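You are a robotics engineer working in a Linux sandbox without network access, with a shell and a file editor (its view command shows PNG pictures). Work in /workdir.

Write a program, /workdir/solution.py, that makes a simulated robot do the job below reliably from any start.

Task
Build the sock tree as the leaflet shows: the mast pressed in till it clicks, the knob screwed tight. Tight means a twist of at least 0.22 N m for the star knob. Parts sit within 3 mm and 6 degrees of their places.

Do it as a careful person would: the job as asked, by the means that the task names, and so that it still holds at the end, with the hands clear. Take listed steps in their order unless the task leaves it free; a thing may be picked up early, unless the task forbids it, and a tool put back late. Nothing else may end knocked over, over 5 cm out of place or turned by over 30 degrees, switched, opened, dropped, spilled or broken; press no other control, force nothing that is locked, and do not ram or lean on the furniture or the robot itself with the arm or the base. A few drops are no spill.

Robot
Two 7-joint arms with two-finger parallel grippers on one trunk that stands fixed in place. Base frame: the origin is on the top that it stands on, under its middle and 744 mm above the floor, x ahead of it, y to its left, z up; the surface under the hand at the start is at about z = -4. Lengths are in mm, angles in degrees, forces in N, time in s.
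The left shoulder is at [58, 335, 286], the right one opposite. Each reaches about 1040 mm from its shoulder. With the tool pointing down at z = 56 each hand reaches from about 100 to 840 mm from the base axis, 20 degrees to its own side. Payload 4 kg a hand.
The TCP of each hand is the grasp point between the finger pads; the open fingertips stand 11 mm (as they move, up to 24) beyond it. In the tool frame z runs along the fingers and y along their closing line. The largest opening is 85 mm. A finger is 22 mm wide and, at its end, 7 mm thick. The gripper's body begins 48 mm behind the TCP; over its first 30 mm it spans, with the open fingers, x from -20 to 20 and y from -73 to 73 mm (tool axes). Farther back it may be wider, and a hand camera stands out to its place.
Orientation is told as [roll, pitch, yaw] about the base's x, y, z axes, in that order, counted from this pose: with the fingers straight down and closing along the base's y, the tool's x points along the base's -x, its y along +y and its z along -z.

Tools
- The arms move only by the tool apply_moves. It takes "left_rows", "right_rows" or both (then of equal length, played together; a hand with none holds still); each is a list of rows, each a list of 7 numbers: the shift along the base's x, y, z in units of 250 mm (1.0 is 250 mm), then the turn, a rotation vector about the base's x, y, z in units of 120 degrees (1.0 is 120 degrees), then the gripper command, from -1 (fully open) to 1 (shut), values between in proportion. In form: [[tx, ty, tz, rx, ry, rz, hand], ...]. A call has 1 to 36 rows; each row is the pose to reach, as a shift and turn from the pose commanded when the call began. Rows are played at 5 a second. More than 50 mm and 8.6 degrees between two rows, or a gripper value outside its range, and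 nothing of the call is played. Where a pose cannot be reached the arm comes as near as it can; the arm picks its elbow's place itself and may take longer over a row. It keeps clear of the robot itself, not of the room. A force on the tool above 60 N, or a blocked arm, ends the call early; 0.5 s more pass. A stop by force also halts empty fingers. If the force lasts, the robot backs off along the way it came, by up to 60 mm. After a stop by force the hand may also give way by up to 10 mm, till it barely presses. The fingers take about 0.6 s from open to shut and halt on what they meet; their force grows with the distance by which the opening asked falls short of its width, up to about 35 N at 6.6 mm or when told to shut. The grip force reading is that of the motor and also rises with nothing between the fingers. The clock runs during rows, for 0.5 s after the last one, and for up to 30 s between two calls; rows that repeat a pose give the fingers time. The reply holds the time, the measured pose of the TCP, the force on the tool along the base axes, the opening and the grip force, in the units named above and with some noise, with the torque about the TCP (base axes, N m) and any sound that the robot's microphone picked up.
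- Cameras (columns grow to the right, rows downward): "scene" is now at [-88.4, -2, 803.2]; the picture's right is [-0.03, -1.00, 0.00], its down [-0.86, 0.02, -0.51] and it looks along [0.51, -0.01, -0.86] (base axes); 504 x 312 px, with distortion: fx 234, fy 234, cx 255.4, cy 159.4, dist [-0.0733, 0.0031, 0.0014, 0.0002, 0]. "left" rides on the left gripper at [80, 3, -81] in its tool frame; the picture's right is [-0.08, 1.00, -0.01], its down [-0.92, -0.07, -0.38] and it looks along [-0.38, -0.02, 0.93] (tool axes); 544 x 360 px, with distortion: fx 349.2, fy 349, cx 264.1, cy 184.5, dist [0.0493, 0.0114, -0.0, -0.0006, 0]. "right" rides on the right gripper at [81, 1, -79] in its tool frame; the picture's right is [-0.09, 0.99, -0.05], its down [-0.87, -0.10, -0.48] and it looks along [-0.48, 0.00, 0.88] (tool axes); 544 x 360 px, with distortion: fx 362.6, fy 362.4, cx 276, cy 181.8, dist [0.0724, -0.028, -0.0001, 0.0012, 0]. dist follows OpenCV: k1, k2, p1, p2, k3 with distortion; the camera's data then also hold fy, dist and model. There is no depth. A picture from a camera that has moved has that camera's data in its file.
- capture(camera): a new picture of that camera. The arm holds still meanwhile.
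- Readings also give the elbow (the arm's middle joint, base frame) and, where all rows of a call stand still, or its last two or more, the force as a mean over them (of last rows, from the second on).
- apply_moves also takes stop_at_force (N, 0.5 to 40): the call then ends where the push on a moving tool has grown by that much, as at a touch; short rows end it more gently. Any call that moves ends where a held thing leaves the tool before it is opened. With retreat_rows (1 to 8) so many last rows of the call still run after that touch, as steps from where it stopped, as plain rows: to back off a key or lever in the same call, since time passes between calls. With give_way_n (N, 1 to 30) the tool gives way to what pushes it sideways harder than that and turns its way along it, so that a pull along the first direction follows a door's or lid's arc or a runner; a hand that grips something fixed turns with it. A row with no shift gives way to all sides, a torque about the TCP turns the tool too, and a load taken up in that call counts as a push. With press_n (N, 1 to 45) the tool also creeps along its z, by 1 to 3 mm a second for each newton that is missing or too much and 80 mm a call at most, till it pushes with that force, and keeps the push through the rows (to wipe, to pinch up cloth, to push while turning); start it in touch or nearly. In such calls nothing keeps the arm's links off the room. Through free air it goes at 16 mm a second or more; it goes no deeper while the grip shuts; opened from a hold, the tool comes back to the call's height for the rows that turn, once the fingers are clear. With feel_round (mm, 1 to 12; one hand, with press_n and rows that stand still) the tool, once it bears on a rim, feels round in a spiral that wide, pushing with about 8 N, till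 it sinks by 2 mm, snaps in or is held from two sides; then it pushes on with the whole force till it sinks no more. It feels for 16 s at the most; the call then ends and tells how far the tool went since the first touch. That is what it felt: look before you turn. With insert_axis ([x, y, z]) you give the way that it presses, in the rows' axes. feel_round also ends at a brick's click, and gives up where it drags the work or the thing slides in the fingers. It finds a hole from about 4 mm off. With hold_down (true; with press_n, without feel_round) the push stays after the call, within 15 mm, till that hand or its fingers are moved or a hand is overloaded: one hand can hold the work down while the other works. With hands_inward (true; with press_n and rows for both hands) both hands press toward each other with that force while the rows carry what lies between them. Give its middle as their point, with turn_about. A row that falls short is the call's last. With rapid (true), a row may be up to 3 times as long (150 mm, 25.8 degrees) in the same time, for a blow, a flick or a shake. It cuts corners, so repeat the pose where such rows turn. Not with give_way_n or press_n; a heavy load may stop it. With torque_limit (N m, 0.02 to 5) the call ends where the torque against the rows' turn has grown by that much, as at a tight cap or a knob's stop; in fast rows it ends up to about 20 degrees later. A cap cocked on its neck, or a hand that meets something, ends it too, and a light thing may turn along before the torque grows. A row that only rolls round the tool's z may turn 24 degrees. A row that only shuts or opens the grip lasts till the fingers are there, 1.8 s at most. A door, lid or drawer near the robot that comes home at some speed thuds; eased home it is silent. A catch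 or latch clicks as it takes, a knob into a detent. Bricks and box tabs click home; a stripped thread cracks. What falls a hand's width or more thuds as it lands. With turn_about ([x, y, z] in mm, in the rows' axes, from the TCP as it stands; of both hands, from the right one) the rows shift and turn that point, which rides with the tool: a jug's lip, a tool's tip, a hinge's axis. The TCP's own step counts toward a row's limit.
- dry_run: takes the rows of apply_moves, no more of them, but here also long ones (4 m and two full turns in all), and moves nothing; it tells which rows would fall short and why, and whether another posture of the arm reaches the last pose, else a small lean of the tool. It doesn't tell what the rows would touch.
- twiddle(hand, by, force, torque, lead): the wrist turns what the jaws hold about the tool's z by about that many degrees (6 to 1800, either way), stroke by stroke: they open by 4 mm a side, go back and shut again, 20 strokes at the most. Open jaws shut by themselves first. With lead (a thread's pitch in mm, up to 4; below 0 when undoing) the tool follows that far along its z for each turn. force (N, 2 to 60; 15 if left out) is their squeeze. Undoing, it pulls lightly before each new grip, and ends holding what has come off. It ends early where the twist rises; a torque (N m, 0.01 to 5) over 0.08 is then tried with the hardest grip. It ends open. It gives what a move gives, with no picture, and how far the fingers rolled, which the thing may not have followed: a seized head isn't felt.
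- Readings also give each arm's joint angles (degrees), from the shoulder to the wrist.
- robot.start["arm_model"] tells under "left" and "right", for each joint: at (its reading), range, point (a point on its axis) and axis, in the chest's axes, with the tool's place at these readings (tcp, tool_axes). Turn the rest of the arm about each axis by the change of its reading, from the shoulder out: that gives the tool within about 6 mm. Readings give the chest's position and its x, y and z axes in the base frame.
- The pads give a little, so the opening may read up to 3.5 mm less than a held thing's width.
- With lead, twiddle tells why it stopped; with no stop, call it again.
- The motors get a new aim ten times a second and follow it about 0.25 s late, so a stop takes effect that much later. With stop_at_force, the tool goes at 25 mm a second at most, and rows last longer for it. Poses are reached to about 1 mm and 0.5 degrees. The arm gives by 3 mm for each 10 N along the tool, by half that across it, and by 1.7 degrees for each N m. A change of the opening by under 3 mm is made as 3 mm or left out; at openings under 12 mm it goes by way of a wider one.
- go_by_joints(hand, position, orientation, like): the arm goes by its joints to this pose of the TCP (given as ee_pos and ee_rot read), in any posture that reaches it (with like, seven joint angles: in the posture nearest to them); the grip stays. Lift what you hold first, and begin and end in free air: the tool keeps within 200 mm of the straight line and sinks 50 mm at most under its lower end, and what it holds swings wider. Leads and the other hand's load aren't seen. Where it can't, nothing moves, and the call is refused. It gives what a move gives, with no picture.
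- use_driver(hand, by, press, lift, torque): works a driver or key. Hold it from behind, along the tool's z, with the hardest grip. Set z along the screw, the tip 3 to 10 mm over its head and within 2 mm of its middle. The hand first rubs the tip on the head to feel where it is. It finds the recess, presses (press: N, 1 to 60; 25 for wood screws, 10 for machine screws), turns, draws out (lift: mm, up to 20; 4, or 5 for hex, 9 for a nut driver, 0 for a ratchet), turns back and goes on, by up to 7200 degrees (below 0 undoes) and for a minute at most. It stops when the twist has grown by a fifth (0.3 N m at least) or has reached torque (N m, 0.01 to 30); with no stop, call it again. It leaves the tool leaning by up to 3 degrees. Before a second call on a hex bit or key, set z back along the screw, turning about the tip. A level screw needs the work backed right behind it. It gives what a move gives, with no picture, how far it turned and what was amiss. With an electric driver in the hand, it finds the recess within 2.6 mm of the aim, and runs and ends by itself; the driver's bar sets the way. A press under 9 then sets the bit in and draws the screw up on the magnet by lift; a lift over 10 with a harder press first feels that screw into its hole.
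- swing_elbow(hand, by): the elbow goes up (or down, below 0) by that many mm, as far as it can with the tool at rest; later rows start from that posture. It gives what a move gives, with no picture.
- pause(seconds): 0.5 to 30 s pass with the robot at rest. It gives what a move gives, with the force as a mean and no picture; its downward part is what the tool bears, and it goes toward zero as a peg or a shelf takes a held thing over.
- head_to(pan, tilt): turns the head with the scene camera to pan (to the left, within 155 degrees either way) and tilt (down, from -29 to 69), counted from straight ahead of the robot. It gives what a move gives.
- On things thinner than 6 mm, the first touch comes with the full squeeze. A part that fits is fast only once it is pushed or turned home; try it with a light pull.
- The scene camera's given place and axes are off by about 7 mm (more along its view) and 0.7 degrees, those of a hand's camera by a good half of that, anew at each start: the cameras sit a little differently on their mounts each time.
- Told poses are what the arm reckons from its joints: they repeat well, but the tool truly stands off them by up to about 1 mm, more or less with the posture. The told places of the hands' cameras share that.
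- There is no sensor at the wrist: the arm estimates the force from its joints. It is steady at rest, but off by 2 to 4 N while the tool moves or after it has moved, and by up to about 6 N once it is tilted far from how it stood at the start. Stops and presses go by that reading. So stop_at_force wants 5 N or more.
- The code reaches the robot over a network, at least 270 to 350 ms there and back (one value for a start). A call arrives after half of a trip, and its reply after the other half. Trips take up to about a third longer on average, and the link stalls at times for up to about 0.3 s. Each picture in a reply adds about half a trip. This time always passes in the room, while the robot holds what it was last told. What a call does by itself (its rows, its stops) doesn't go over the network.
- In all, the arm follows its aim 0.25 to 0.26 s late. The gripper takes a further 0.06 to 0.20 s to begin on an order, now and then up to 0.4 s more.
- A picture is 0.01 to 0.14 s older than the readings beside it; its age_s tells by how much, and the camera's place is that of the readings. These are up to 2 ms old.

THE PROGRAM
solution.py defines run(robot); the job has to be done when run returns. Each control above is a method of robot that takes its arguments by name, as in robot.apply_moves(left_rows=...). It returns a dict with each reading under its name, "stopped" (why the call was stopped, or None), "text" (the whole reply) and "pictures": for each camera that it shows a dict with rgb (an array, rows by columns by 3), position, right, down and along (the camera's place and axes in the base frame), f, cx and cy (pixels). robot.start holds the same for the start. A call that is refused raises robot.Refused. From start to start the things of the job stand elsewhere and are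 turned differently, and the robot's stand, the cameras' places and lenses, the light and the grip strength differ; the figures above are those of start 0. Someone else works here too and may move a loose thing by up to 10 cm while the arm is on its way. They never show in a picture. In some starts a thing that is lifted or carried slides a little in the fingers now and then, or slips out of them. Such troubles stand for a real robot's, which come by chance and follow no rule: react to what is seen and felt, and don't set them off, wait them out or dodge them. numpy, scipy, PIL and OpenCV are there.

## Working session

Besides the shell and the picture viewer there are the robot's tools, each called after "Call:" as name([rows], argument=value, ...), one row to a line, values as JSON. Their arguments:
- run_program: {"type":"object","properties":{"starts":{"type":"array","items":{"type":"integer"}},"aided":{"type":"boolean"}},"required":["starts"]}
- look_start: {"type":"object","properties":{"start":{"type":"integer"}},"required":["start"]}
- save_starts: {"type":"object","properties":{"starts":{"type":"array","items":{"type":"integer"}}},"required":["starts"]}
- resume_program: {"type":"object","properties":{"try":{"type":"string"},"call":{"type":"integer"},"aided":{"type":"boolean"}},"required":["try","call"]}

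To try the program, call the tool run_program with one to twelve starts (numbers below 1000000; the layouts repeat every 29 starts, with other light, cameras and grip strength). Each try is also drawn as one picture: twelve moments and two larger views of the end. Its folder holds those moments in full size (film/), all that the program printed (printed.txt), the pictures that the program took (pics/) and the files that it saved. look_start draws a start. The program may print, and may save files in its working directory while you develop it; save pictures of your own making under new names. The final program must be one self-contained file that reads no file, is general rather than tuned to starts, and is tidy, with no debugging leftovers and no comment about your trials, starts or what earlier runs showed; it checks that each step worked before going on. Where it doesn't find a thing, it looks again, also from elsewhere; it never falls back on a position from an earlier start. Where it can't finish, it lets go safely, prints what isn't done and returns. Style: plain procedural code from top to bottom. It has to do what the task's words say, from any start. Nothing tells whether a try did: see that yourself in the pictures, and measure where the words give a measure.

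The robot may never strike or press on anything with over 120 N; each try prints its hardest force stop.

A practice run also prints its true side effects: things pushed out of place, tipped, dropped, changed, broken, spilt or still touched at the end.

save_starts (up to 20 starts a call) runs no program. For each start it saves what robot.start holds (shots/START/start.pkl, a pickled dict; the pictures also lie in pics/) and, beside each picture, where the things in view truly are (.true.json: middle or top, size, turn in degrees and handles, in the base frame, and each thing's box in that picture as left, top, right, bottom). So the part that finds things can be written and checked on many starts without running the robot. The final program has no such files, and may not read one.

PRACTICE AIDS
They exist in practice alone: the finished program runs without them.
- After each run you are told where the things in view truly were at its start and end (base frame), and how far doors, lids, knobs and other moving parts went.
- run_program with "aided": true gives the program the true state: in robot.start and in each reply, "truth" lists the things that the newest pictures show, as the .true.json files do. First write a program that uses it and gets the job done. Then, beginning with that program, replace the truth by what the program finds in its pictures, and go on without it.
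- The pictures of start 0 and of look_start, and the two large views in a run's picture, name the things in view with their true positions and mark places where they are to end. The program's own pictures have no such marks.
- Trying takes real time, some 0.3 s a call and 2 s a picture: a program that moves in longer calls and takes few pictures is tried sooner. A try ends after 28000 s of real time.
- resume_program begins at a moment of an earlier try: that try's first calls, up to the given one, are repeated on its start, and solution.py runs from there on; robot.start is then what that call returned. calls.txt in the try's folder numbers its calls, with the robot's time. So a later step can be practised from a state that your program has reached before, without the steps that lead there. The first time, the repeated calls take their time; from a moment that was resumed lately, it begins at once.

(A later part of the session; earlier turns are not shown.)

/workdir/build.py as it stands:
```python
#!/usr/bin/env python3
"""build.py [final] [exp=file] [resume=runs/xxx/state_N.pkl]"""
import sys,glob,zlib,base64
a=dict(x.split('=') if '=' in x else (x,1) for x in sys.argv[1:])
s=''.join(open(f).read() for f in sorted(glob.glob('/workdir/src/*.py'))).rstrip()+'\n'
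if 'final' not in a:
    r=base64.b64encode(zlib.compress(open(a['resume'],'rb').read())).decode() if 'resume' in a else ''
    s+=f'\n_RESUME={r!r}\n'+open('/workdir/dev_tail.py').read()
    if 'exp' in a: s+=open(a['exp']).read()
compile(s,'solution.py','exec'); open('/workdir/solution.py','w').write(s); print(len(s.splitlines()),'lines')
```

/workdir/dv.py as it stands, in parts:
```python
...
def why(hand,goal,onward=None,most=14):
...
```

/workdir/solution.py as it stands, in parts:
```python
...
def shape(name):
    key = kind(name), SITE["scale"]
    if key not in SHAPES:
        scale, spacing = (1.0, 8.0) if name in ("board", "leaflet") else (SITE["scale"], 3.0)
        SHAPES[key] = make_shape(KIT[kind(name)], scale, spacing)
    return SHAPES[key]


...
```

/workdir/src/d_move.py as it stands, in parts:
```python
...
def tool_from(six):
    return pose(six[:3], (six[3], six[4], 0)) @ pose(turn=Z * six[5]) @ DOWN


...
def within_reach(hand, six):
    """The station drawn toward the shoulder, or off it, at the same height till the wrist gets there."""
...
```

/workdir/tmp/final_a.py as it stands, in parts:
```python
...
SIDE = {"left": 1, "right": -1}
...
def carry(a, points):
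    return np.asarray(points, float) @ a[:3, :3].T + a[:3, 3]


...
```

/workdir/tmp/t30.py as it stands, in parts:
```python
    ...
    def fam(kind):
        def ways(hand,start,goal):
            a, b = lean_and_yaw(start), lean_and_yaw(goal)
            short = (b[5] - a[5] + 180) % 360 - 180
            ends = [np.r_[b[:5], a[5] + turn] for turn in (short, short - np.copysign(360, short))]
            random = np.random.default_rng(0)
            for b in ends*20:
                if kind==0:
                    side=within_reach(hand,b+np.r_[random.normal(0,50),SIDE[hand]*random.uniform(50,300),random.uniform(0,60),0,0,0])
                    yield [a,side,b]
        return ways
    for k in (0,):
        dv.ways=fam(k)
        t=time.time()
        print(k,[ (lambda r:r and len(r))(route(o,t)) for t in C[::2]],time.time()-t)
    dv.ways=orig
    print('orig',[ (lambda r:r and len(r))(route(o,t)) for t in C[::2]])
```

```bash
cd /workdir && cat >> tmp/t30.py <<'EOF'
dv.ways=fam(0)
why(o,C[0],most=8); why(o,C[6],most=8); why(o,C[30],most=8)
EOF
./py tmp/t30.py | tail -27; grep -n "look\|travel\|TRAVEL" runs/032_start121/log.txt | sed -n 1,400p | grep -n "" | tail -0; sed -n 1,80p src/f_look.py
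```

```text
from [500.6 200.  340.3  -0.1  -0.2   0.7] to [367.8 -67.4 330.3   1.3 -37.5   0.5] gaps 40.0 15.016433663818024 strain 0.12491429993832544 [ 15.5  20.2  -1.1  75.4   0.4  84.2 162.7]
0 z333 yaw-0 gap -51@11/21 link 40 ok [ 65.  18. -11.  93.  44.  67.  87.]
1 z385 yaw360 gap -74@47/57 link 40 stuck 38/51 [  82.   14.   49.   90.   10.   56. -165.]
2 z363 yaw-0 gap -76@15/25 link 40 ok [68. 18. -8. 93. 43. 66. 88.]
3 z330 yaw360 gap -54@32/49 link 40 stuck 35/47 [  81.   10.   28.  100.   23.   57. -164.]
4 z374 yaw-0 gap -31@24/34 link 1 ok [ 59.  19. -20.  92.  47.  69.  85.]
5 z363 yaw360 gap -66@35/53 link 40 stuck 37/49 [  84.   12.   41.   94.   17.   56. -169.]
6 z332 yaw-0 gap -60@11/21 link 40 ok [ 66.  18. -10.  93.  44.  67.  87.]
7 z369 yaw360 gap -73@49/59 link 40 stuck 39/52 [  83.   16.   56.   92.    5.   51. -166.]
from [500.6 200.  340.3  -0.1  -0.2   0.7] to [354.1 -58.3 317.   -3.7 -46.3   9.9] gaps 40.0 31.964418885574947 strain 0.26587104122637134 [ 15.5  20.2  -1.1  75.4   0.4  84.2 162.7]
0 z319 yaw9 gap -45@7/21 link 40 ok [ 68.  16. -13. 106.  58.  62.  59.]
1 z372 yaw-351 gap -79@37/55 link 40 stuck 1/49 [ 15.  20.  -3.  76.   1.  83. 169.]
2 z350 yaw9 gap -70@15/26 link 40 ok [ 76.  15.  -4. 106.  56.  60.  60.]
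3 z317 yaw-351 gap -48@25/48 link 40 stuck 1/46 [ 15.  19.  -3.  77.   1.  82. 169.]
4 z361 yaw9 gap -79@25/35 link 40 stuck 4/17 [ 32.   5.  -7.  96.  10.  66. 134.]
5 z350 yaw-351 gap -63@37/48 link 40 stuck 1/46 [ 15.  19.  -3.  77.   1.  83. 169.]
6 z319 yaw9 gap -48@13/22 link 40 ok [ 70.  15. -11. 106.  57.  61.  59.]
7 z356 yaw-351 gap -75@47/58 link 40 stuck 1/51 [ 15.  20.  -3.  76.   1.  83. 170.]
from [500.6 200.  340.3  -0.1  -0.2   0.7] to [331.8 -79.4 347.9   7.8 -38.4 -12.6] gaps 40.0 23.753844026500644 strain 0.016659477495931187 [ 15.5  20.2  -1.1  75.4   0.4  84.2 162.7]
0 z350 yaw-13 gap -34@11/23 link 40 ok [ 68.  23. -17.  85.  46.  82.  98.]
1 z403 yaw347 gap -49@26/52 link 40 stuck 36/47 [  82.   11.   30.   89.   26.   69. -171.]
2 z381 yaw-13 gap -61@12/25 link 40 ok [ 71.  22. -13.  85.  45.  81.  99.]
3 z348 yaw347 gap -26@14/49 link 40 stuck 33/46 [  77.    7.    9.  100.   30.   71. -165.]
4 z392 yaw-13 gap -65@24/34 link 40 stuck 5/17 [ 36.   4. -10.  95.  15.  73. 135.]
5 z380 yaw347 gap -52@27/48 link 40 stuck 34/46 [  79.    8.   18.   94.   29.   71. -165.]
6 z350 yaw-13 gap -43@10/23 link 40 ok [ 69.  23. -16.  85.  46.  82.  98.]
7 z387 yaw347 gap -61@35/56 link 40 stuck 37/49 [  84.   13.   41.   91.   22.   62. -171.]
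# ---------------------------------------------------------------- looking

PARTS = ("mast", "hub", *ARMS, "disc", "knob")
UNSEEN = 282    # the hands stay above this height while it is not known what stands on the table
SIGHTS = [-Z] + [unit(heading(side) * slope - Z) for slope in (0.27, 0.53, 0.84) for side in range(0, 360, 45)]


def view_from(hand, tool):
    """The view that a hand would have, without its picture."""
    return dict(LENS[hand], camera=hand, tool=tool, eye=tool @ MOUNT[hand], own=hands_in_view(hand, tool))


def blocked(view, boxes):
    """The view, with more boxes counted among what hides things from it."""
    return dict(view, own=np.concatenate([view["own"], boxes]))


def aimed(hand, target, distance, sight, yaw):
    """The tool pose at which the hand's camera has the target a little above its picture's middle."""
    return frame(target - distance * sight, sight, heading(yaw)) @ pose(turn=X * -4) @ inv(MOUNT[hand])


def look(hands, points, distance, sights=SIGHTS):
    """Takes a picture of these points with whichever hand sees them best; None where neither can."""
    target = (points.min(0) + points.max(0)) / 2
    tree = tree_boxes()
    tree = tree[gaps(tree[:, None], np.array([pose(point) for point in points])) > 4] if BUILT else tree
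    options = []
    for hand in hands:
        here, load, room = tool_pose(hand), load_boxes(hand), room_boxes()
        if OTHER[hand] in HELD:
            room = np.concatenate([room, *(pose(Z * by) @ arm_boxes(OTHER[hand]) for by in (-70, 0, 40))])
        tools = np.array([aimed(hand, target, distance, sight, yaw) for sight in sights for yaw in range(0, 360, 30)])
        costs = strain(hand, tools) + angle((tools @ MOUNT[hand])[:, :3, 2], -Z) / 40
        costs += [norm(turn_between(here, tool)) / 200 + norm(tool[:3, 3] - here[:3, 3]) / 1000 for tool in tools]
        for k in np.nonzero((costs < 100) & (gaps(tools[:, None] @ load, room) > 12))[0]:
            hidden = 1 - in_sight(blocked(view_from(hand, tools[k]), tree), points).mean()
            forearm = beam(*shoulder(hand) + elbow_up(hand, tools[k]), 50, 50, Z)
            cramped = gaps(forearm[None, None], room)[0] < 8
            options += [(costs[k] + 12 * hidden + 10 * cramped, hand, tools[k])] if hidden < 0.7 else []
    for _, hand, tool in sorted(options, key=lambda option: option[0])[:10]:
        if OTHER[hand] not in HELD:
            park(OTHER[hand])
        if travel(hand, tool):
            return snap(hand)
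    return None


def look_twice(hands, points, distance, length=0 * Z):
    """Two pictures by one hand from well apart, measured across the length of a long part."""
    first = look(hands, points, distance)
    if first is None:
        return []
    sight = unit(points.mean(0) - first["eye"][:3, 3])
    others = [other for other in SIGHTS if angle(across(other, length), across(sight, length)) > 23]
    second = look([first["camera"]], points, distance, others) or look(hands, points, distance, others)
    return [first, second] if second else [first]


def tree_boxes():
    return np.concatenate([np.zeros((0, 4, 4)), *(PLACE[name] @ shape(name)["boxes"] for name in BUILT)])


def loose(sort):
    """The parts of one kind that are neither in the tree nor in a hand."""
    held = [hold["name"] for hold in HELD.values()]
    return [name for name in PARTS if kind(name) == sort and name not in (*BUILT, *held)]


def update_places(sort, views):
    """Notes where the views show loose parts of one kind, and forgets those that are gone from their places."""
    known = [PLACE[name] for name in loose(sort) if name in PLACE]
    found = [at for rating, at in detect(sort, views, known) if rating > LEAST_RATING[sort]]
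    taken = [at for name, at in PLACE.items() if name in BUILT and kind(name) == sort]
    found = [at for at in found if not any(same_spot(sort, at, other) for other in taken)][:len(loose(sort))]
    for name in loose(sort):
        if name in PLACE:
            same = [k for k, at in enumerate(found) if same_spot(sort, at, PLACE[name])]
            if same:
                at = found.pop(same[0])
```

```bash
cd /workdir && ./py - <<'EOF'
s=open('tmp/t30.py').read()
s=s.replace("""                    yield [a,side,b]
""","""                    yield [a,side,b]
                if kind==1:
                    back=np.r_[carry(tool_from(b),-Z*random.uniform(30,180)),b[3:]]
                    side=back+np.r_[random.normal(0,50),SIDE[hand]*random.uniform(50,300),0,0,0,0]
                    yield [a,within_reach(hand,side),within_reach(hand,back),b]
                if kind==2:
                    back=b-np.r_[random.uniform(0,120),0,0,0,0,0]
                    side=back+np.r_[0,SIDE[hand]*random.uniform(50,300),0,0,0,0]
                    yield [a,within_reach(hand,side),within_reach(hand,back),b]
                if kind==3:
                    back=b-np.r_[random.uniform(0,120),0,0,0,0,0]
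                    side=np.r_[back[0],a[1],b[2],a[3:]]
                    yield [a,within_reach(hand,side),within_reach(hand,back),b]
""").replace("for k in (0,):","for k in (1,2,3):")
s=s[:s.index("dv.ways=fam(0)")]
open('tmp/t30.py','w').write(s)
EOF
./py tmp/t30.py | grep -v '^   '
```

```text
runs/034_start124 [499.9 199.3 339.9   0.1   0.2 159.5] [  4.6  21.6 -18.1  74.7   6.6  84.9  -1.7] holder [507.  -50.5 308.9  -0.    0.1 -83. ] foot [501.6  -5.9   2.4]
40
1 [None, None, None, None, None, None, None, None, None, None, None, None, None, None, None, None, None, None, None, None] 7.283772945404053
2 [None, 4, 4, None, None, None, 4, 4, None, None, None, None, None, None, None, None, None, None, None, None] 5.91119647026062
3 [None, None, None, None, None, None, None, None, None, None, None, None, None, None, None, None, None, None, None, None] 6.980169773101807
orig [None, None, None, None, None, None, None, None, None, None, 5, None, None, None, 5, None, None, None, None, None]
runs/032_start121 [500.6 200.  340.3  -0.1  -0.2   0.7] [ 15.5  20.2  -1.1  75.4   0.4  84.2 162.7] holder [448.5 -52.1 296.8   0.1   0.1 -87.7] foot [446.5 -11.1   4.5]
40
1 [None, None, None, None, None, None, None, None, None, None, None, None, None, None, None, None, None, None, None, None] 8.571405172348022
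2 [None, None, None, None, None, None, None, None, None, None, None, None, None, None, None, None, None, None, None, None] 7.414443016052246
3 [None, None, None, None, None, None, None, None, None, None, None, None, None, None, None, None, None, None, None, None] 7.3569536209106445
orig [None, None, None, None, None, None, None, None, None, None, None, None, None, None, None, None, None, None, None, None]
```

```bash
cd /workdir && ./build.py final && awk 'length>120' solution.py; wc -l solution.py; ./py -m pyflakes solution.py 2>&1 | head; ./py -c "import ast;ast.parse(open('solution.py').read())"; diff solution.py keep/solution_033.py; cp solution.py keep/solution_035.py; rm -rf keep/src_035; cp -r src keep/src_035
```

```text
2003 lines
2003 solution.py
python3.13: No module named pyflakes
176,177c176,177
<               *[("wood", oblong(82, 4, x=242.5, y=y), 0, 21) for y in (-38.6, 38.6)],
<               *[("wood", oblong(21.5, 4, x=-164, y=y), 0, 8) for y in (-33.7, 81.5)]],
---
>               *[("wood", oblong(80, 4.5, x=240, y=y), 0, 21) for y in (-37, 37)],
>               *[("wood", oblong(22, 4, x=-165, y=y), 0, 8) for y in (-37, 80)]],
695,699d694
< def edgeward(points):
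<     """How much nearer than the foot these points are to the table's edge, along which the board lies."""
<     return (points - PLACE["foot"][:3, 3]) @ SITE["board"][:3, 1]
< 
< 
701,704c696
<     """Lists of stations from start to goal, the low and direct ones first.
< 
<     A load is taken away from the table's edge before it is raised.
<     """
---
>     """Lists of stations from start to goal, the low and direct ones first."""
718,724c710,711
<     leads = [[a]]
<     if hand in HELD and b[2] > a[2] + 30:
<         out = edgeward(centre(HELD[hand]["name"], start @ HELD[hand]["seat"]))
<         leads[:0] = [[a, *raised(max(a[2], 100), a - np.r_[by * SITE["board"][:3, 1], 0, 0, 0])]
<                      for by in (out, 0.6 * out) if by > 30]
<     for b, lead in itertools.product(ends, leads):
<         yield [*lead, b]
---
>     for b in ends:
>         yield [a, b]
726c713
<             yield [*lead, *raised(height, lead[-1], b), b]
---
>             yield [a, *raised(height, a, b), b]
732,738c719,725
<     for b in ends * 20:
<         height = random.choice(heights)
<         halfway = (a + b) / 2 * [1, 1, 0, 0.3, 0.3, 1] + random.normal(0, (100, 100, 0, 10, 10, 30))
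<         aside = [within_reach(hand, six + random.normal(0, (70, 70, 0, 0, 0, 0))) for six in (a, b)]
<         yield [a, *raised(height, a, halfway, b), b]
<         yield [a, drawn_back(a), *raised(height, halfway), drawn_back(b), b]
<         yield [a, aside[0], *raised(height, *aside), aside[1], b]
---
>     for trial in range(80):
>         b, height = ends[trial % 2], random.choice(heights)
>         middle = (a + b) / 2 * [1, 1, 0, 0.3, 0.3, 1] + random.normal(0, (100, 100, 0, 10, 10, 30))
>         if trial % 4 < 2:
>             yield [a, *raised(height, a, middle, b), b]
>         else:
>             yield [a, drawn_back(a), *raised(height, middle), drawn_back(b), b]
1517,1520c1504
<     """Poses of the held part at which the other hand can take it by this grip, the best first.
< 
<     None is under the tree; the best are low and away from the table's edge.
<     """
---
>     """Poses of the held part at which the other hand can take it by this grip, the best first."""
1528,1529c1512
<     middles = (poses @ pose(middle(hold["name"])))[:, :3, 3]
<     costs = norm(middles - tool_pose(hand)[:3, 3]) / 500 + (edgeward(middles) / 100) ** 2 + middles[:, 2] / 400
---
>     costs = norm(poses[:, :3, 3] - tool_pose(hand)[:3, 3]) / 1000
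1537,1538c1520
<     room = np.concatenate([room_boxes(), *(pose(-Z * by) @ tree_boxes() for by in (50, 100, 150))])
<     return poses[gaps(poses[:, None] @ both, room) > 30] if len(poses) else poses
---
>     return poses[gaps(poses[:, None] @ both, room_boxes()) > 30] if len(poses) else poses
```

Call:
run_program(starts=[300,301,302,303,304,305,306,307,308,309,310,311])

```text
start 300: the program ran to its end; ended at 1056 s after 359 calls; force stops 0; side effects: none; picture: runs/035_start300/film.png
truly, at the start (base frame, mm): square hub middle [483.0, 316.0, 16.0], turned -23.0 degrees; drying arm middle [531.0, -357.0, 11.0], turned 68.0 degrees; drying arm middle [548.0, -159.0, 28.0], turned -37.0 degrees; drying arm middle [553.0, -256.0, 29.0], turned 167.0 degrees; drying arm middle [665.0, -246.0, 11.0], turned 75.0 degrees; clamp disc middle [665.0, 264.0, 14.0], turned -60.0 degrees; wooden mast middle [576.0, 129.0, 21.0], turned -3.0 degrees; star knob middle [669.0, 186.0, 15.0], turned 159.0 degrees; sock tree foot middle [535.0, -19.0, 26.0], turned 87.0 degrees; sock tree leaflet middle [242.0, -43.0, 129.0], turned 80.0 degrees; sock tree board middle [564.0, -21.0, 12.0], turned 87.0 degrees
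truly, at the end (base frame, mm): square hub middle [535.0, -19.0, 188.0], turned 87.0 degrees; drying arm middle [530.0, -96.0, 201.0], turned -94.0 degrees; drying arm middle [613.0, -24.0, 201.0], turned -4.0 degrees; drying arm middle [458.0, -14.0, 201.0], turned 176.0 degrees; drying arm middle [541.0, 58.0, 201.0], turned 86.0 degrees; clamp disc middle [535.0, -20.0, 218.0], turned -65.0 degrees; wooden mast middle [535.0, -19.0, 127.0], turned -3.0 degrees; star knob middle [535.0, -19.0, 237.0], turned 85.0 degrees; canning lid middle [316.0, -688.0, 211.0], turned -160.0 degrees; new plum jam jar middle [316.0, -688.0, 155.0], turned -160.0 degrees; jar sealer head middle [558.0, -806.0, 296.0], slid to 0.3 (shut 0.0, open 38.0); jar sealer middle [510.0, -814.0, 235.0], turned 177.0 degrees; canning lid middle [154.0, -741.0, 211.0], turned 142.0 degrees; empty can middle [116.0, -684.0, 156.0], turned -173.0 degrees; new apple sauce jar middle [154.0, -741.0, 155.0], turned 142.0 degrees
truly, parts that move: jar sealer head slides from 0 (shut) to 38 (open) mm: 0.3 at the start, 0.3 to 0.3 on the way, 0.3 at the end; jar sealer pump slides from 0 (shut) to 43 (open) mm: -0 at the start, -0 to -0 on the way, -0 at the end
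The sock tree is built.

start 301: the program ran to its end; ended at 1071 s after 361 calls; force stops 0; side effects: none; picture: runs/035_start301/film.png
truly, at the start (base frame, mm): square hub middle [431.0, 319.0, 19.0], turned 85.0 degrees; drying arm middle [607.0, -288.0, 13.0], turned -92.0 degrees; drying arm middle [641.0, -202.0, 31.0], turned 146.0 degrees; drying arm middle [733.0, -54.0, 13.0], turned 82.0 degrees; drying arm middle [646.0, -299.0, 13.0], turned 114.0 degrees; clamp disc middle [576.0, 299.0, 16.0], turned 80.0 degrees; wooden mast middle [526.0, 194.0, 25.0], turned 116.0 degrees; star knob middle [359.0, 216.0, 11.0], turned -76.0 degrees; sock tree leaflet middle [250.0, -48.0, 132.0], turned 106.0 degrees; sock tree foot middle [535.0, 24.0, 29.0], turned 100.0 degrees; sock tree board middle [564.0, 30.0, 14.0], turned 100.0 degrees
truly, at the end (base frame, mm): square hub middle [535.0, 25.0, 190.0], turned -170.0 degrees; drying arm middle [548.0, -51.0, 203.0], turned -80.0 degrees; drying arm middle [523.0, 101.0, 203.0], turned 100.0 degrees; drying arm middle [459.0, 12.0, 203.0], turned -170.0 degrees; drying arm middle [611.0, 38.0, 203.0], turned 10.0 degrees; clamp disc middle [536.0, 24.0, 220.0], turned 87.0 degrees; wooden mast middle [535.0, 24.0, 129.0], turned -80.0 degrees; star knob middle [535.0, 24.0, 239.0], turned -79.0 degrees; canning lid middle [439.0, -688.0, 203.0], turned -167.0 degrees; new plum jam jar middle [439.0, -688.0, 152.0], turned -167.0 degrees; canning lid middle [363.0, -713.0, 203.0], turned -180.0 degrees; new apple sauce jar middle [363.0, -713.0, 152.0], turned -180.0 degrees; jar sealer pump middle [621.0, -790.0, 268.0], slid to -0.0 (shut 0.0, open 43.0); empty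 can middle [278.0, -719.0, 157.0], turned -160.0 degrees; jar sealer head middle [737.0, -737.0, 302.0], slid to 0.3 (shut 0.0, open 39.0); jar sealer middle [691.0, -755.0, 240.0], turned -170.0 degrees
truly, parts that move: jar sealer head slides from 0 (shut) to 39 (open) mm: 0.3 at the start, 0.3 to 0.3 on the way, 0.3 at the end; jar sealer pump slides from 0 (shut) to 43 (open) mm: -0 at the start, -0 to -0 on the way, -0 at the end
The sock tree is built.

start 302: the program ran to its end; ended at 1161 s after 403 calls; force stops 0; side effects: none; picture: runs/035_start302/film.png
truly, at the start (base frame, mm): square hub middle [419.0, 205.0, 12.0], turned -21.0 degrees; drying arm middle [665.0, -496.0, 2.0], turned 124.0 degrees; drying arm middle [655.0, -219.0, 24.0], turned -129.0 degrees; drying arm middle [589.0, -299.0, 24.0], turned -6.0 degrees; drying arm middle [677.0, -115.0, 7.0], turned -110.0 degrees; clamp disc middle [480.0, 256.0, 9.0], turned -104.0 degrees; wooden mast middle [564.0, 92.0, 17.0], turned 4.0 degrees; star knob middle [645.0, 146.0, 11.0], turned 140.0 degrees; sock tree leaflet middle [292.0, -215.0, 125.0], turned 87.0 degrees; sock tree foot middle [560.0, -79.0, 23.0], turned 94.0 degrees; sock tree board middle [589.0, -77.0, 7.0], turned 94.0 degrees
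truly, at the end (base frame, mm): square hub middle [560.0, -79.0, 194.0], turned -86.0 degrees; drying arm middle [565.0, -160.0, 208.0], turned -87.0 degrees; drying arm middle [555.0, 3.0, 208.0], turned 94.0 degrees; drying arm middle [642.0, -74.0, 208.0], turned 3.0 degrees; drying arm middle [479.0, -83.0, 208.0], turned -177.0 degrees; clamp disc middle [560.0, -79.0, 226.0], turned -106.0 degrees; wooden mast middle [560.0, -79.0, 129.0], turned 94.0 degrees; star knob middle [560.0, -79.0, 246.0], turned -155.0 degrees; new plum jam jar middle [409.0, -786.0, 150.0], turned 174.0 degrees; new apple sauce jar middle [309.0, -793.0, 150.0], turned 174.0 degrees; sock tree leaflet middle [292.0, -215.0, 125.0], turned 87.0 degrees; jar sealer head middle [672.0, -859.0, 266.0], slid to 0.2 (shut 0.0, open 34.0); empty can middle [224.0, -790.0, 151.0], turned -166.0 degrees
truly, parts that move: jar sealer head slides from 0 (shut) to 34 (open) mm: 0.2 at the start, 0.2 to 0.2 on the way, 0.2 at the end; jar sealer pump slides from 0 (shut) to 37 (open) mm: -0 at the start, -0 to -0 on the way, -0 at the end
Trying again: the mast slipped out.
Trying again: the hub slipped out.
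Trying again: the disc slipped out.
The sock tree is built.

start 303: the program ran to its end; ended at 1630 s after 516 calls; force stops 0; side effects: none; picture: runs/035_start303/film.png
truly, at the start (base frame, mm): square hub middle [608.0, 178.0, 18.0], turned 163.0 degrees; drying arm middle [667.0, -367.0, 13.0], turned 75.0 degrees; drying arm middle [701.0, -129.0, 13.0], turned 80.0 degrees; drying arm middle [593.0, -268.0, 20.0], turned 79.0 degrees; drying arm middle [741.0, -134.0, 7.0], turned 92.0 degrees; clamp disc middle [446.0, 167.0, 16.0], turned -98.0 degrees; wooden mast middle [584.0, 103.0, 24.0], turned 176.0 degrees; star knob middle [534.0, 187.0, 18.0], turned 161.0 degrees; sock tree leaflet middle [301.0, -139.0, 131.0], turned 85.0 degrees; sock tree foot middle [553.0, -59.0, 29.0], turned 89.0 degrees; sock tree board middle [581.0, -60.0, 13.0], turned 89.0 degrees
truly, at the end (base frame, mm): square hub middle [554.0, -59.0, 195.0], turned -92.0 degrees; drying arm middle [556.0, 20.0, 209.0], turned 88.0 degrees; drying arm middle [474.0, -57.0, 209.0], turned 178.0 degrees; drying arm middle [551.0, -139.0, 209.0], turned -92.0 degrees; drying arm middle [633.0, -61.0, 209.0], turned -1.0 degrees; clamp disc middle [553.0, -59.0, 227.0], turned -107.0 degrees; wooden mast middle [554.0, -60.0, 133.0], turned -92.0 degrees; star knob middle [554.0, -60.0, 246.0], turned -70.0 degrees; canning lid middle [343.0, -802.0, 203.0], turned -152.0 degrees; jar sealer head middle [595.0, -846.0, 292.0], slid to 0.3 (shut 0.0, open 37.0); new plum jam jar middle [343.0, -802.0, 152.0], turned -152.0 degrees; new apple sauce jar middle [235.0, -747.0, 152.0], turned 169.0 degrees; jar sealer pump middle [475.0, -874.0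, 260.0], slid to -0.0 (shut 0.0, open 42.0); jar sealer middle [548.0, -854.0, 233.0], turned 179.0 degrees; empty can middle [151.0, -735.0, 160.0], turned -171.0 degrees
truly, parts that move: jar sealer head slides from 0 (shut) to 37 (open) mm: 0.3 at the start, 0.3 to 0.3 on the way, 0.3 at the end; jar sealer pump slides from 0 (shut) to 42 (open) mm: -0 at the start, -0 to -0 on the way, -0 at the end
Trying again: the mast slipped out.
Trying again: the arm slipped out.
Trying again: the arm slipped out.
Trying again: the arm did not come between the fingers.
Trying again: the arm did not come between the fingers.
Trying again: the arm slipped out.
Trying again: the other hand cannot see the arm.
Trying again: the knob slipped out.
The sock tree is built.

start 304: the program ran to its end; ended at 1119 s after 359 calls; force stops 0; side effects: none; picture: runs/035_start304/film.png
truly, at the start (base frame, mm): square hub middle [126.0, 70.0, 17.0], turned -31.0 degrees; drying arm middle [609.0, 103.0, 2.0], turned 162.0 degrees; drying arm middle [614.0, -174.0, 14.0], turned 134.0 degrees; drying arm middle [663.0, -43.0, 17.0], turned 42.0 degrees; drying arm middle [636.0, -300.0, 14.0], turned 39.0 degrees; clamp disc middle [180.0, 160.0, 17.0], turned -142.0 degrees; wooden mast middle [314.0, 122.0, 24.0], turned 46.0 degrees; star knob middle [296.0, 214.0, 19.0], turned -172.0 degrees; sock tree leaflet middle [242.0, -212.0, 132.0], turned 135.0 degrees; sock tree foot middle [426.0, -26.0, 31.0], turned 135.0 degrees; sock tree board middle [445.0, -6.0, 14.0], turned 135.0 degrees
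truly, at the end (base frame, mm): square hub middle [426.0, -27.0, 212.0], turned -135.0 degrees; drying arm middle [366.0, 35.0, 227.0], turned 134.0 degrees; drying arm middle [488.0, 33.0, 227.0], turned 44.0 degrees; drying arm middle [364.0, -87.0, 227.0], turned -136.0 degrees; drying arm middle [486.0, -88.0, 227.0], turned -45.0 degrees; clamp disc middle [425.0, -27.0, 246.0], turned -128.0 degrees; wooden mast middle [426.0, -26.0, 144.0], turned 44.0 degrees; star knob middle [426.0, -26.0, 267.0], turned -102.0 degrees; canning lid middle [708.0, -730.0, 207.0], turned -145.0 degrees; canning lid middle [807.0, -622.0, 207.0], turned 172.0 degrees; empty can middle [641.0, -783.0, 158.0], turned -125.0 degrees; new apple sauce jar middle [708.0, -730.0, 154.0], turned -145.0 degrees; new plum jam jar middle [807.0, -622.0, 154.0], turned 172.0 degrees; empty can middle [588.0, -836.0, 158.0], turned -165.0 degrees; sock tree leaflet middle [242.0, -212.0, 132.0], turned 135.0 degrees
Trying again: the knob has been moved.
The sock tree is built.

start 305: the program ran to its end; ended at 1081 s after 369 calls; force stops 0; side effects: none; picture: runs/035_start305/film.png
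truly, at the start (base frame, mm): square hub middle [548.0, 362.0, 17.0], turned -175.0 degrees; drying arm middle [622.0, -313.0, 28.0], turned 169.0 degrees; drying arm middle [518.0, -274.0, 29.0], turned 0.0 degrees; drying arm middle [529.0, -190.0, 29.0], turned 172.0 degrees; drying arm middle [516.0, -104.0, 12.0], turned 158.0 degrees; clamp disc middle [437.0, 311.0, 14.0], turned -53.0 degrees; wooden mast middle [484.0, 189.0, 21.0], turned 6.0 degrees; star knob middle [363.0, 331.0, 16.0], turned 38.0 degrees; sock tree foot middle [464.0, 21.0, 27.0], turned 96.0 degrees; sock tree board middle [493.0, 24.0, 12.0], turned 96.0 degrees; sock tree leaflet middle [182.0, 36.0, 130.0], turned 95.0 degrees
truly, at the end (base frame, mm): square hub middle [465.0, 21.0, 191.0], turned -175.0 degrees; drying arm middle [459.0, 99.0, 204.0], turned 95.0 degrees; drying arm middle [471.0, -57.0, 204.0], turned -86.0 degrees; drying arm middle [387.0, 15.0, 204.0], turned -176.0 degrees; drying arm middle [543.0, 27.0, 204.0], turned 5.0 degrees; clamp disc middle [465.0, 20.0, 221.0], turned -47.0 degrees; wooden mast middle [465.0, 21.0, 129.0], turned -84.0 degrees; star knob middle [465.0, 21.0, 240.0], turned 69.0 degrees; canning lid middle [318.0, -673.0, 212.0], turned -159.0 degrees; new plum jam jar middle [318.0, -673.0, 156.0], turned -159.0 degrees; jar sealer head middle [599.0, -756.0, 279.0], slid to 0.2 (shut 0.0, open 35.0); jar sealer pump middle [491.0, -795.0, 249.0], slid to -0.0 (shut 0.0, open 39.0); jar sealer middle [556.0, -769.0, 224.0], turned -174.0 degrees; new apple sauce jar middle [230.0, -739.0, 156.0], turned 179.0 degrees; empty can middle [148.0, -698.0, 156.0], turned -164.0 degrees
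truly, parts that move: jar sealer head slides from 0 (shut) to 35 (open) mm: 0.2 at the start, 0.2 to 0.2 on the way, 0.2 at the end; jar sealer pump slides from 0 (shut) to 39 (open) mm: -0 at the start, -0 to -0 on the way, -0 at the end
The sock tree is built.

start 306: the program ran to its end; ended at 1045 s after 355 calls; force stops 0; side effects: none; picture: runs/035_start306/film.png
truly, at the start (base frame, mm): square hub middle [343.0, 260.0, 21.0], turned -53.0 degrees; drying arm middle [702.0, -298.0, 15.0], turned 89.0 degrees; drying arm middle [644.0, -167.0, 15.0], turned 121.0 degrees; drying arm middle [684.0, -175.0, 28.0], turned -139.0 degrees; drying arm middle [623.0, 60.0, 9.0], turned 165.0 degrees; clamp disc middle [275.0, 163.0, 18.0], turned 98.0 degrees; wooden mast middle [379.0, 83.0, 27.0], turned -149.0 degrees; star knob middle [392.0, 180.0, 20.0], turned 66.0 degrees; sock tree foot middle [448.0, -63.0, 32.0], turned 125.0 degrees; sock tree leaflet middle [235.0, -213.0, 133.0], turned 125.0 degrees; sock tree board middle [472.0, -46.0, 15.0], turned 125.0 degrees
truly, at the end (base frame, mm): square hub middle [449.0, -62.0, 209.0], turned -55.0 degrees; drying arm middle [497.0, -132.0, 223.0], turned -55.0 degrees; drying arm middle [519.0, -14.0, 224.0], turned 35.0 degrees; drying arm middle [379.0, -110.0, 224.0], turned -145.0 degrees; drying arm middle [401.0, 8.0, 224.0], turned 125.0 degrees; clamp disc middle [449.0, -63.0, 242.0], turned 106.0 degrees; wooden mast middle [449.0, -62.0, 142.0], turned 35.0 degrees; star knob middle [449.0, -62.0, 263.0], turned 175.0 degrees; canning lid middle [684.0, -747.0, 206.0], turned -155.0 degrees; canning lid middle [602.0, -804.0, 206.0], turned -155.0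 degrees; new plum jam jar middle [684.0, -747.0, 154.0], turned -155.0 degrees; new apple sauce jar middle [602.0, -804.0, 154.0], turned -155.0 degrees; empty can middle [527.0, -845.0, 165.0], turned -135.0 degrees; sock tree leaflet middle [235.0, -213.0, 133.0], turned 125.0 degrees; empty can middle [466.0, -888.0, 165.0], turned -175.0 degrees
The sock tree is built.

start 307: the program ran to its end; ended at 1189 s after 369 calls; force stops 0; side effects: none; picture: runs/035_start307/film.png
truly, at the start (base frame, mm): square hub middle [492.0, 350.0, 15.0], turned -8.0 degrees; drying arm middle [641.0, -206.0, 26.0], turned -176.0 degrees; drying arm middle [682.0, -272.0, 9.0], turned -167.0 degrees; drying arm middle [585.0, -123.0, 26.0], turned 160.0 degrees; drying arm middle [759.0, -40.0, 0.0], turned 101.0 degrees; clamp disc middle [534.0, 441.0, 11.0], turned -155.0 degrees; wooden mast middle [603.0, 242.0, 20.0], turned 172.0 degrees; star knob middle [635.0, 306.0, 14.0], turned 91.0 degrees; jar sealer pump middle [429.0, -719.0, 238.0], slid to -0.0 (shut 0.0, open 37.0); jar sealer head middle [538.0, -702.0, 267.0], slid to 0.2 (shut 0.0, open 33.0); jar sealer middle [496.0, -706.0, 214.0], turned 174.0 degrees; new plum jam jar middle [288.0, -647.0, 155.0], turned -141.0 degrees; sock tree leaflet middle [291.0, 182.0, 126.0], turned 88.0 degrees; new apple sauce jar middle [192.0, -576.0, 155.0], turned 164.0 degrees; sock tree foot middle [559.0, 86.0, 25.0], turned 84.0 degrees; wiping cloth middle [523.0, -912.0, 95.0], its own corners [[416.0, -1009.0, 95.0], [613.0, -1020.0, 96.0], [625.0, -822.0, 96.0], [428.0, -811.0, 96.0]], 100% lying open
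truly, at the end (base frame, mm): square hub middle [559.0, 87.0, 198.0], turned 174.0 degrees; drying arm middle [550.0, 4.0, 213.0], turned -96.0 degrees; drying arm middle [642.0, 78.0, 213.0], turned -6.0 degrees; drying arm middle [569.0, 169.0, 213.0], turned 84.0 degrees; drying arm middle [477.0, 96.0, 213.0], turned 174.0 degrees; clamp disc middle [559.0, 87.0, 231.0], turned -150.0 degrees; wooden mast middle [559.0, 86.0, 133.0], turned -96.0 degrees; star knob middle [559.0, 86.0, 251.0], turned -3.0 degrees; jar sealer head middle [538.0, -702.0, 267.0], slid to 0.2 (shut 0.0, open 33.0); jar sealer pump middle [429.0, -719.0, 238.0], slid to -0.0 (shut 0.0, open 37.0); new plum jam jar middle [288.0, -647.0, 155.0], turned -141.0 degrees; jar sealer middle [496.0, -706.0, 214.0], turned 174.0 degrees; new apple sauce jar middle [192.0, -576.0, 155.0], turned 164.0 degrees; sock tree leaflet middle [291.0, 182.0, 126.0], turned 88.0 degrees
truly, parts that move: jar sealer pump slides from 0 (shut) to 37 (open) mm: -0 at the start, -0 to -0 on the way, -0 at the end; jar sealer head slides from 0 (shut) to 33 (open) mm: 0.2 at the start, 0.2 to 0.2 on the way, 0.2 at the end
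The sock tree is built.

start 308: the program ran to its end; ended at 1184 s after 387 calls; force stops 0; side effects: none; picture: runs/035_start308/film.png
truly, at the start (base frame, mm): square hub middle [403.0, 149.0, 15.0], turned -61.0 degrees; drying arm middle [421.0, -493.0, 0.0], turned 40.0 degrees; drying arm middle [690.0, -114.0, 9.0], turned -105.0 degrees; drying arm middle [603.0, -95.0, 9.0], turned 58.0 degrees; drying arm middle [584.0, 51.0, 9.0], turned 173.0 degrees; clamp disc middle [609.0, 270.0, 12.0], turned -99.0 degrees; wooden mast middle [532.0, 104.0, 19.0], turned 4.0 degrees; star knob middle [456.0, 286.0, 14.0], turned 79.0 degrees; sock tree foot middle [505.0, -60.0, 25.0], turned 94.0 degrees; sock tree leaflet middle [213.0, -64.0, 127.0], turned 98.0 degrees; sock tree board middle [534.0, -57.0, 9.0], turned 94.0 degrees
truly, at the end (base frame, mm): square hub middle [505.0, -60.0, 197.0], turned -86.0 degrees; drying arm middle [587.0, -54.0, 211.0], turned 4.0 degrees; drying arm middle [510.0, -142.0, 211.0], turned -86.0 degrees; drying arm middle [423.0, -65.0, 211.0], turned -176.0 degrees; drying arm middle [500.0, 22.0, 211.0], turned 94.0 degrees; clamp disc middle [505.0, -60.0, 229.0], turned -101.0 degrees; wooden mast middle [505.0, -60.0, 132.0], turned 94.0 degrees; star knob middle [505.0, -60.0, 249.0], turned -164.0 degrees; canning lid middle [358.0, -768.0, 210.0], turned 174.0 degrees; new plum jam jar middle [358.0, -768.0, 153.0], turned 174.0 degrees; canning lid middle [259.0, -776.0, 210.0], turned 174.0 degrees; jar sealer head middle [625.0, -838.0, 283.0], slid to 0.2 (shut 0.0, open 36.0); new apple sauce jar middle [259.0, -776.0, 153.0], turned 174.0 degrees; jar sealer middle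 [581.0, -851.0, 225.0], turned -176.0 degrees
truly, parts that move: jar sealer head slides from 0 (shut) to 36 (open) mm: 0.2 at the start, 0.2 to 0.2 on the way, 0.2 at the end; jar sealer pump slides from 0 (shut) to 40 (open) mm: -0 at the start, -0 to -0 on the way, -0 at the end
Trying again: the arm slipped out.
The sock tree is built.

start 309: the program ran to its end; ended at 1044 s after 355 calls; force stops 0; side effects: none; picture: runs/035_start309/film.png
truly, at the start (base frame, mm): square hub middle [301.0, 189.0, 17.0], turned -104.0 degrees; drying arm middle [842.0, -260.0, 2.0], turned 40.0 degrees; drying arm middle [658.0, -146.0, 28.0], turned -134.0 degrees; drying arm middle [559.0, 113.0, 10.0], turned -52.0 degrees; drying arm middle [705.0, -41.0, 10.0], turned -173.0 degrees; clamp disc middle [334.0, 283.0, 14.0], turned 155.0 degrees; wooden mast middle [389.0, 131.0, 22.0], turned 40.0 degrees; star knob middle [401.0, 218.0, 16.0], turned -172.0 degrees; sock tree leaflet middle [254.0, -194.0, 128.0], turned 126.0 degrees; sock tree foot middle [472.0, -11.0, 28.0], turned 130.0 degrees; sock tree board middle [494.0, 7.0, 10.0], turned 130.0 degrees
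truly, at the end (base frame, mm): square hub middle [472.0, -11.0, 217.0], turned -140.0 degrees; drying arm middle [529.0, -81.0, 233.0], turned -51.0 degrees; drying arm middle [402.0, -68.0, 233.0], turned -141.0 degrees; drying arm middle [415.0, 59.0, 233.0], turned 129.0 degrees; drying arm middle [542.0, 47.0, 233.0], turned 39.0 degrees; clamp disc middle [473.0, -11.0, 253.0], turned 161.0 degrees; wooden mast middle [472.0, -11.0, 146.0], turned 39.0 degrees; star knob middle [472.0, -11.0, 275.0], turned -143.0 degrees; canning lid middle [689.0, -737.0, 215.0], turned -150.0 degrees; canning lid middle [765.0, -673.0, 215.0], turned -150.0 degrees; new apple sauce jar middle [689.0, -737.0, 156.0], turned -150.0 degrees; empty can middle [617.0, -784.0, 152.0], turned -130.0 degrees; new plum jam jar middle [765.0, -673.0, 156.0], turned -150.0 degrees; empty can middle [560.0, -833.0, 152.0], turned -170.0 degrees; sock tree leaflet middle [254.0, -194.0, 128.0], turned 126.0 degrees
truly, parts that move: jar sealer head slides from 0 (shut) to 38 (open) mm: 0.3 at the start, 0.3 to 0.3 on the way, 0.3 at the end; jar sealer pump slides from 0 (shut) to 43 (open) mm: -0 at the start, -0 to -0 on the way, -0 at the end
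The sock tree is built.

start 310: the program ran to its end; ended at 1097 s after 337 calls; force stops 0; side effects: none; picture: runs/035_start310/film.png
truly, at the start (base frame, mm): square hub middle [190.0, 119.0, 20.0], turned 101.0 degrees; drying arm middle [564.0, -10.0, 14.0], turned -21.0 degrees; drying arm middle [648.0, -50.0, 32.0], turned 52.0 degrees; drying arm middle [763.0, -118.0, 17.0], turned -2.0 degrees; drying arm middle [612.0, -19.0, 32.0], turned 40.0 degrees; clamp disc middle [207.0, 273.0, 17.0], turned -157.0 degrees; wooden mast middle [308.0, 182.0, 25.0], turned 57.0 degrees; star knob middle [233.0, 193.0, 19.0], turned 46.0 degrees; sock tree leaflet middle [232.0, -154.0, 132.0], turned 150.0 degrees; sock tree foot middle [426.0, 59.0, 31.0], turned 147.0 degrees; sock tree board middle [442.0, 84.0, 14.0], turned 147.0 degrees
truly, at the end (base frame, mm): square hub middle [426.0, 59.0, 211.0], turned 56.0 degrees; drying arm middle [355.0, 107.0, 226.0], turned 145.0 degrees; drying arm middle [497.0, 11.0, 226.0], turned -33.0 degrees; drying arm middle [378.0, -12.0, 226.0], turned -124.0 degrees; drying arm middle [474.0, 130.0, 226.0], turned 56.0 degrees; clamp disc middle [425.0, 58.0, 244.0], turned 178.0 degrees; wooden mast middle [426.0, 59.0, 143.0], turned 56.0 degrees; star knob middle [426.0, 59.0, 265.0], turned -40.0 degrees; empty can middle [746.0, -702.0, 160.0], turned -153.0 degrees; empty can middle [787.0, -639.0, 160.0], turned -113.0 degrees; canning lid middle [850.0, -529.0, 212.0], turned -96.0 degrees; new apple sauce jar middle [850.0, -529.0, 157.0], turned -96.0 degrees
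The sock tree is built.

start 311: the program ran to its end; ended at 1044 s after 350 calls; force stops 0; side effects: none; picture: runs/035_start311/film.png
truly, at the start (base frame, mm): square hub middle [570.0, 295.0, 13.0], turned -170.0 degrees; drying arm middle [683.0, -280.0, 7.0], turned 163.0 degrees; drying arm middle [551.0, -238.0, 25.0], turned 170.0 degrees; drying arm middle [667.0, -70.0, 7.0], turned 53.0 degrees; drying arm middle [604.0, -320.0, 10.0], turned -171.0 degrees; clamp disc middle [626.0, 392.0, 10.0], turned -19.0 degrees; wooden mast middle [611.0, 220.0, 19.0], turned 169.0 degrees; star knob middle [633.0, 299.0, 12.0], turned 121.0 degrees; sock tree leaflet middle [280.0, 22.0, 126.0], turned 83.0 degrees; sock tree foot middle [561.0, 56.0, 23.0], turned 82.0 degrees; sock tree board middle [588.0, 52.0, 8.0], turned 82.0 degrees
truly, at the end (base frame, mm): square hub middle [561.0, 56.0, 195.0], turned 171.0 degrees; drying arm middle [550.0, -25.0, 209.0], turned -97.0 degrees; drying arm middle [573.0, 137.0, 209.0], turned 81.0 degrees; drying arm middle [480.0, 68.0, 209.0], turned 171.0 degrees; drying arm middle [642.0, 43.0, 209.0], turned -9.0 degrees; clamp disc middle [561.0, 57.0, 227.0], turned -26.0 degrees; wooden mast middle [561.0, 56.0, 131.0], turned -99.0 degrees; star knob middle [561.0, 56.0, 247.0], turned 160.0 degrees; jar sealer head middle [507.0, -730.0, 285.0], slid to 0.2 (shut 0.0, open 37.0); jar sealer pump middle [386.0, -743.0, 253.0], slid to -0.0 (shut 0.0, open 41.0); jar sealer middle [460.0, -732.0, 227.0], turned 172.0 degrees; new plum jam jar middle [225.0, -643.0, 150.0], turned 119.0 degrees; new apple sauce jar middle [163.0, -589.0, 150.0], turned 162.0 degrees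; empty can middle [80.0, -567.0, 156.0], turned -178.0 degrees
truly, parts that move: jar sealer head slides from 0 (shut) to 37 (open) mm: 0.2 at the start, 0.2 to 0.2 on the way, 0.2 at the end; jar sealer pump slides from 0 (shut) to 41 (open) mm: -0 at the start, -0 to -0 on the way, -0 at the end
The sock tree is built.
```

View /workdir/runs/035_start303/film.png

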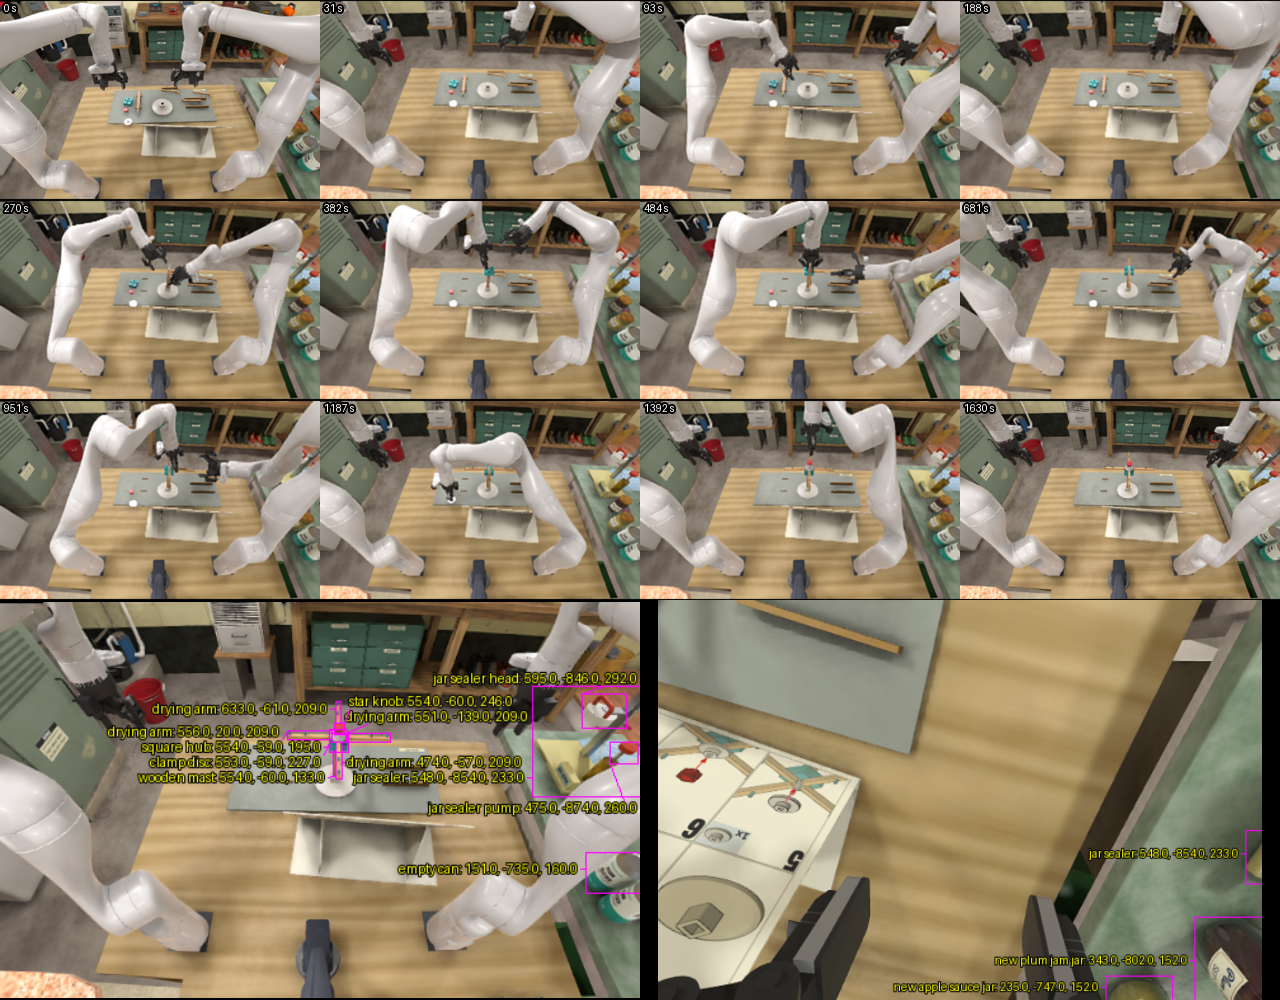

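```bash
cd /workdir && ls runs/035_start303 runs/035_start303/film; tail -14 runs/035_start303/calls.txt | cut -c1-220; for d in runs/035_*; do echo $d $(grep -c twiddle $d/calls.txt); done
```

```text
runs/035_start303:
calls.txt
film
film.png
pics
printed.txt
solution.py

runs/035_start303/film:
00_0s.png
01_31s.png
02_93s.png
03_188s.png
04_270s.png
05_382s.png
06_484s.png
07_681s.png
08_951s.png
09_1187s.png
10_1392s.png
11_1630s.png
503 1383.6 s capture
504 1387.9 s apply_moves
505 1389.2 s apply_moves
506 1391.8 s apply_moves
507 1392.2 s capture
508 1396.9 s apply_moves
509 1456.7 s twiddle
510 1517.8 s twiddle
511 1578.0 s twiddle
512 1609.2 s twiddle
513 1622.2 s twiddle
514 1623.5 s apply_moves
515 1625.9 s apply_moves
516 1629.6 s apply_moves
runs/035_start300 4
runs/035_start301 4
runs/035_start302 4
runs/035_start303 5
runs/035_start304 4
runs/035_start305 4
runs/035_start306 4
runs/035_start307 4
runs/035_start308 4
runs/035_start309 4
runs/035_start310 5
runs/035_start311 4
```

```bash
cd /workdir && for d in runs/035_*; do cmp solution.py $d/solution.py || echo differs $d; done; grep -n "open(\|pickle\|imwrite\|imread\|truth\|np.save\|np.load\|import " solution.py; grep -n "print(" solution.py; ./py - <<'EOF'
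import glob,cv2,numpy as np
ims=[]
for d in sorted(glob.glob('runs/035_*')):
    f=sorted(p for p in glob.glob(d+'/pics/*.png') if 'scene' not in p)
    pair=[cv2.resize(cv2.imread(p),(272,180),interpolation=cv2.INTER_AREA) for p in f[-3:-1]]
    end=cv2.imread(sorted(glob.glob(d+'/film/*.png'))[-1]); h,w=end.shape[:2]
    end=cv2.resize(end[int(h*.08):int(h*.72),int(w*.2):int(w*.8)],(408,270),interpolation=cv2.INTER_CUBIC)
    cv2.putText(end,d[-3:],(5,22),0,.8,(0,255,255),2); ims.append(end)
cv2.imwrite('tmp/end035.png',np.vstack([np.hstack(ims[i:i+4]) for i in (0,4,8)]))
EOF
```

```text
6:import functools
7:import itertools
9:import cv2
10:import numpy as np
11:from scipy.spatial.transform import Rotation
1965:            print(f"Trying again: {trouble}.")
1996:        print("The sock tree is built.")
1998:        print(f"Stopped: {trouble}. Not done: {', '.join(step[0] for step in steps)}.")
2003:            print(f"The {hand} hand is not parked: {trouble}.")
```

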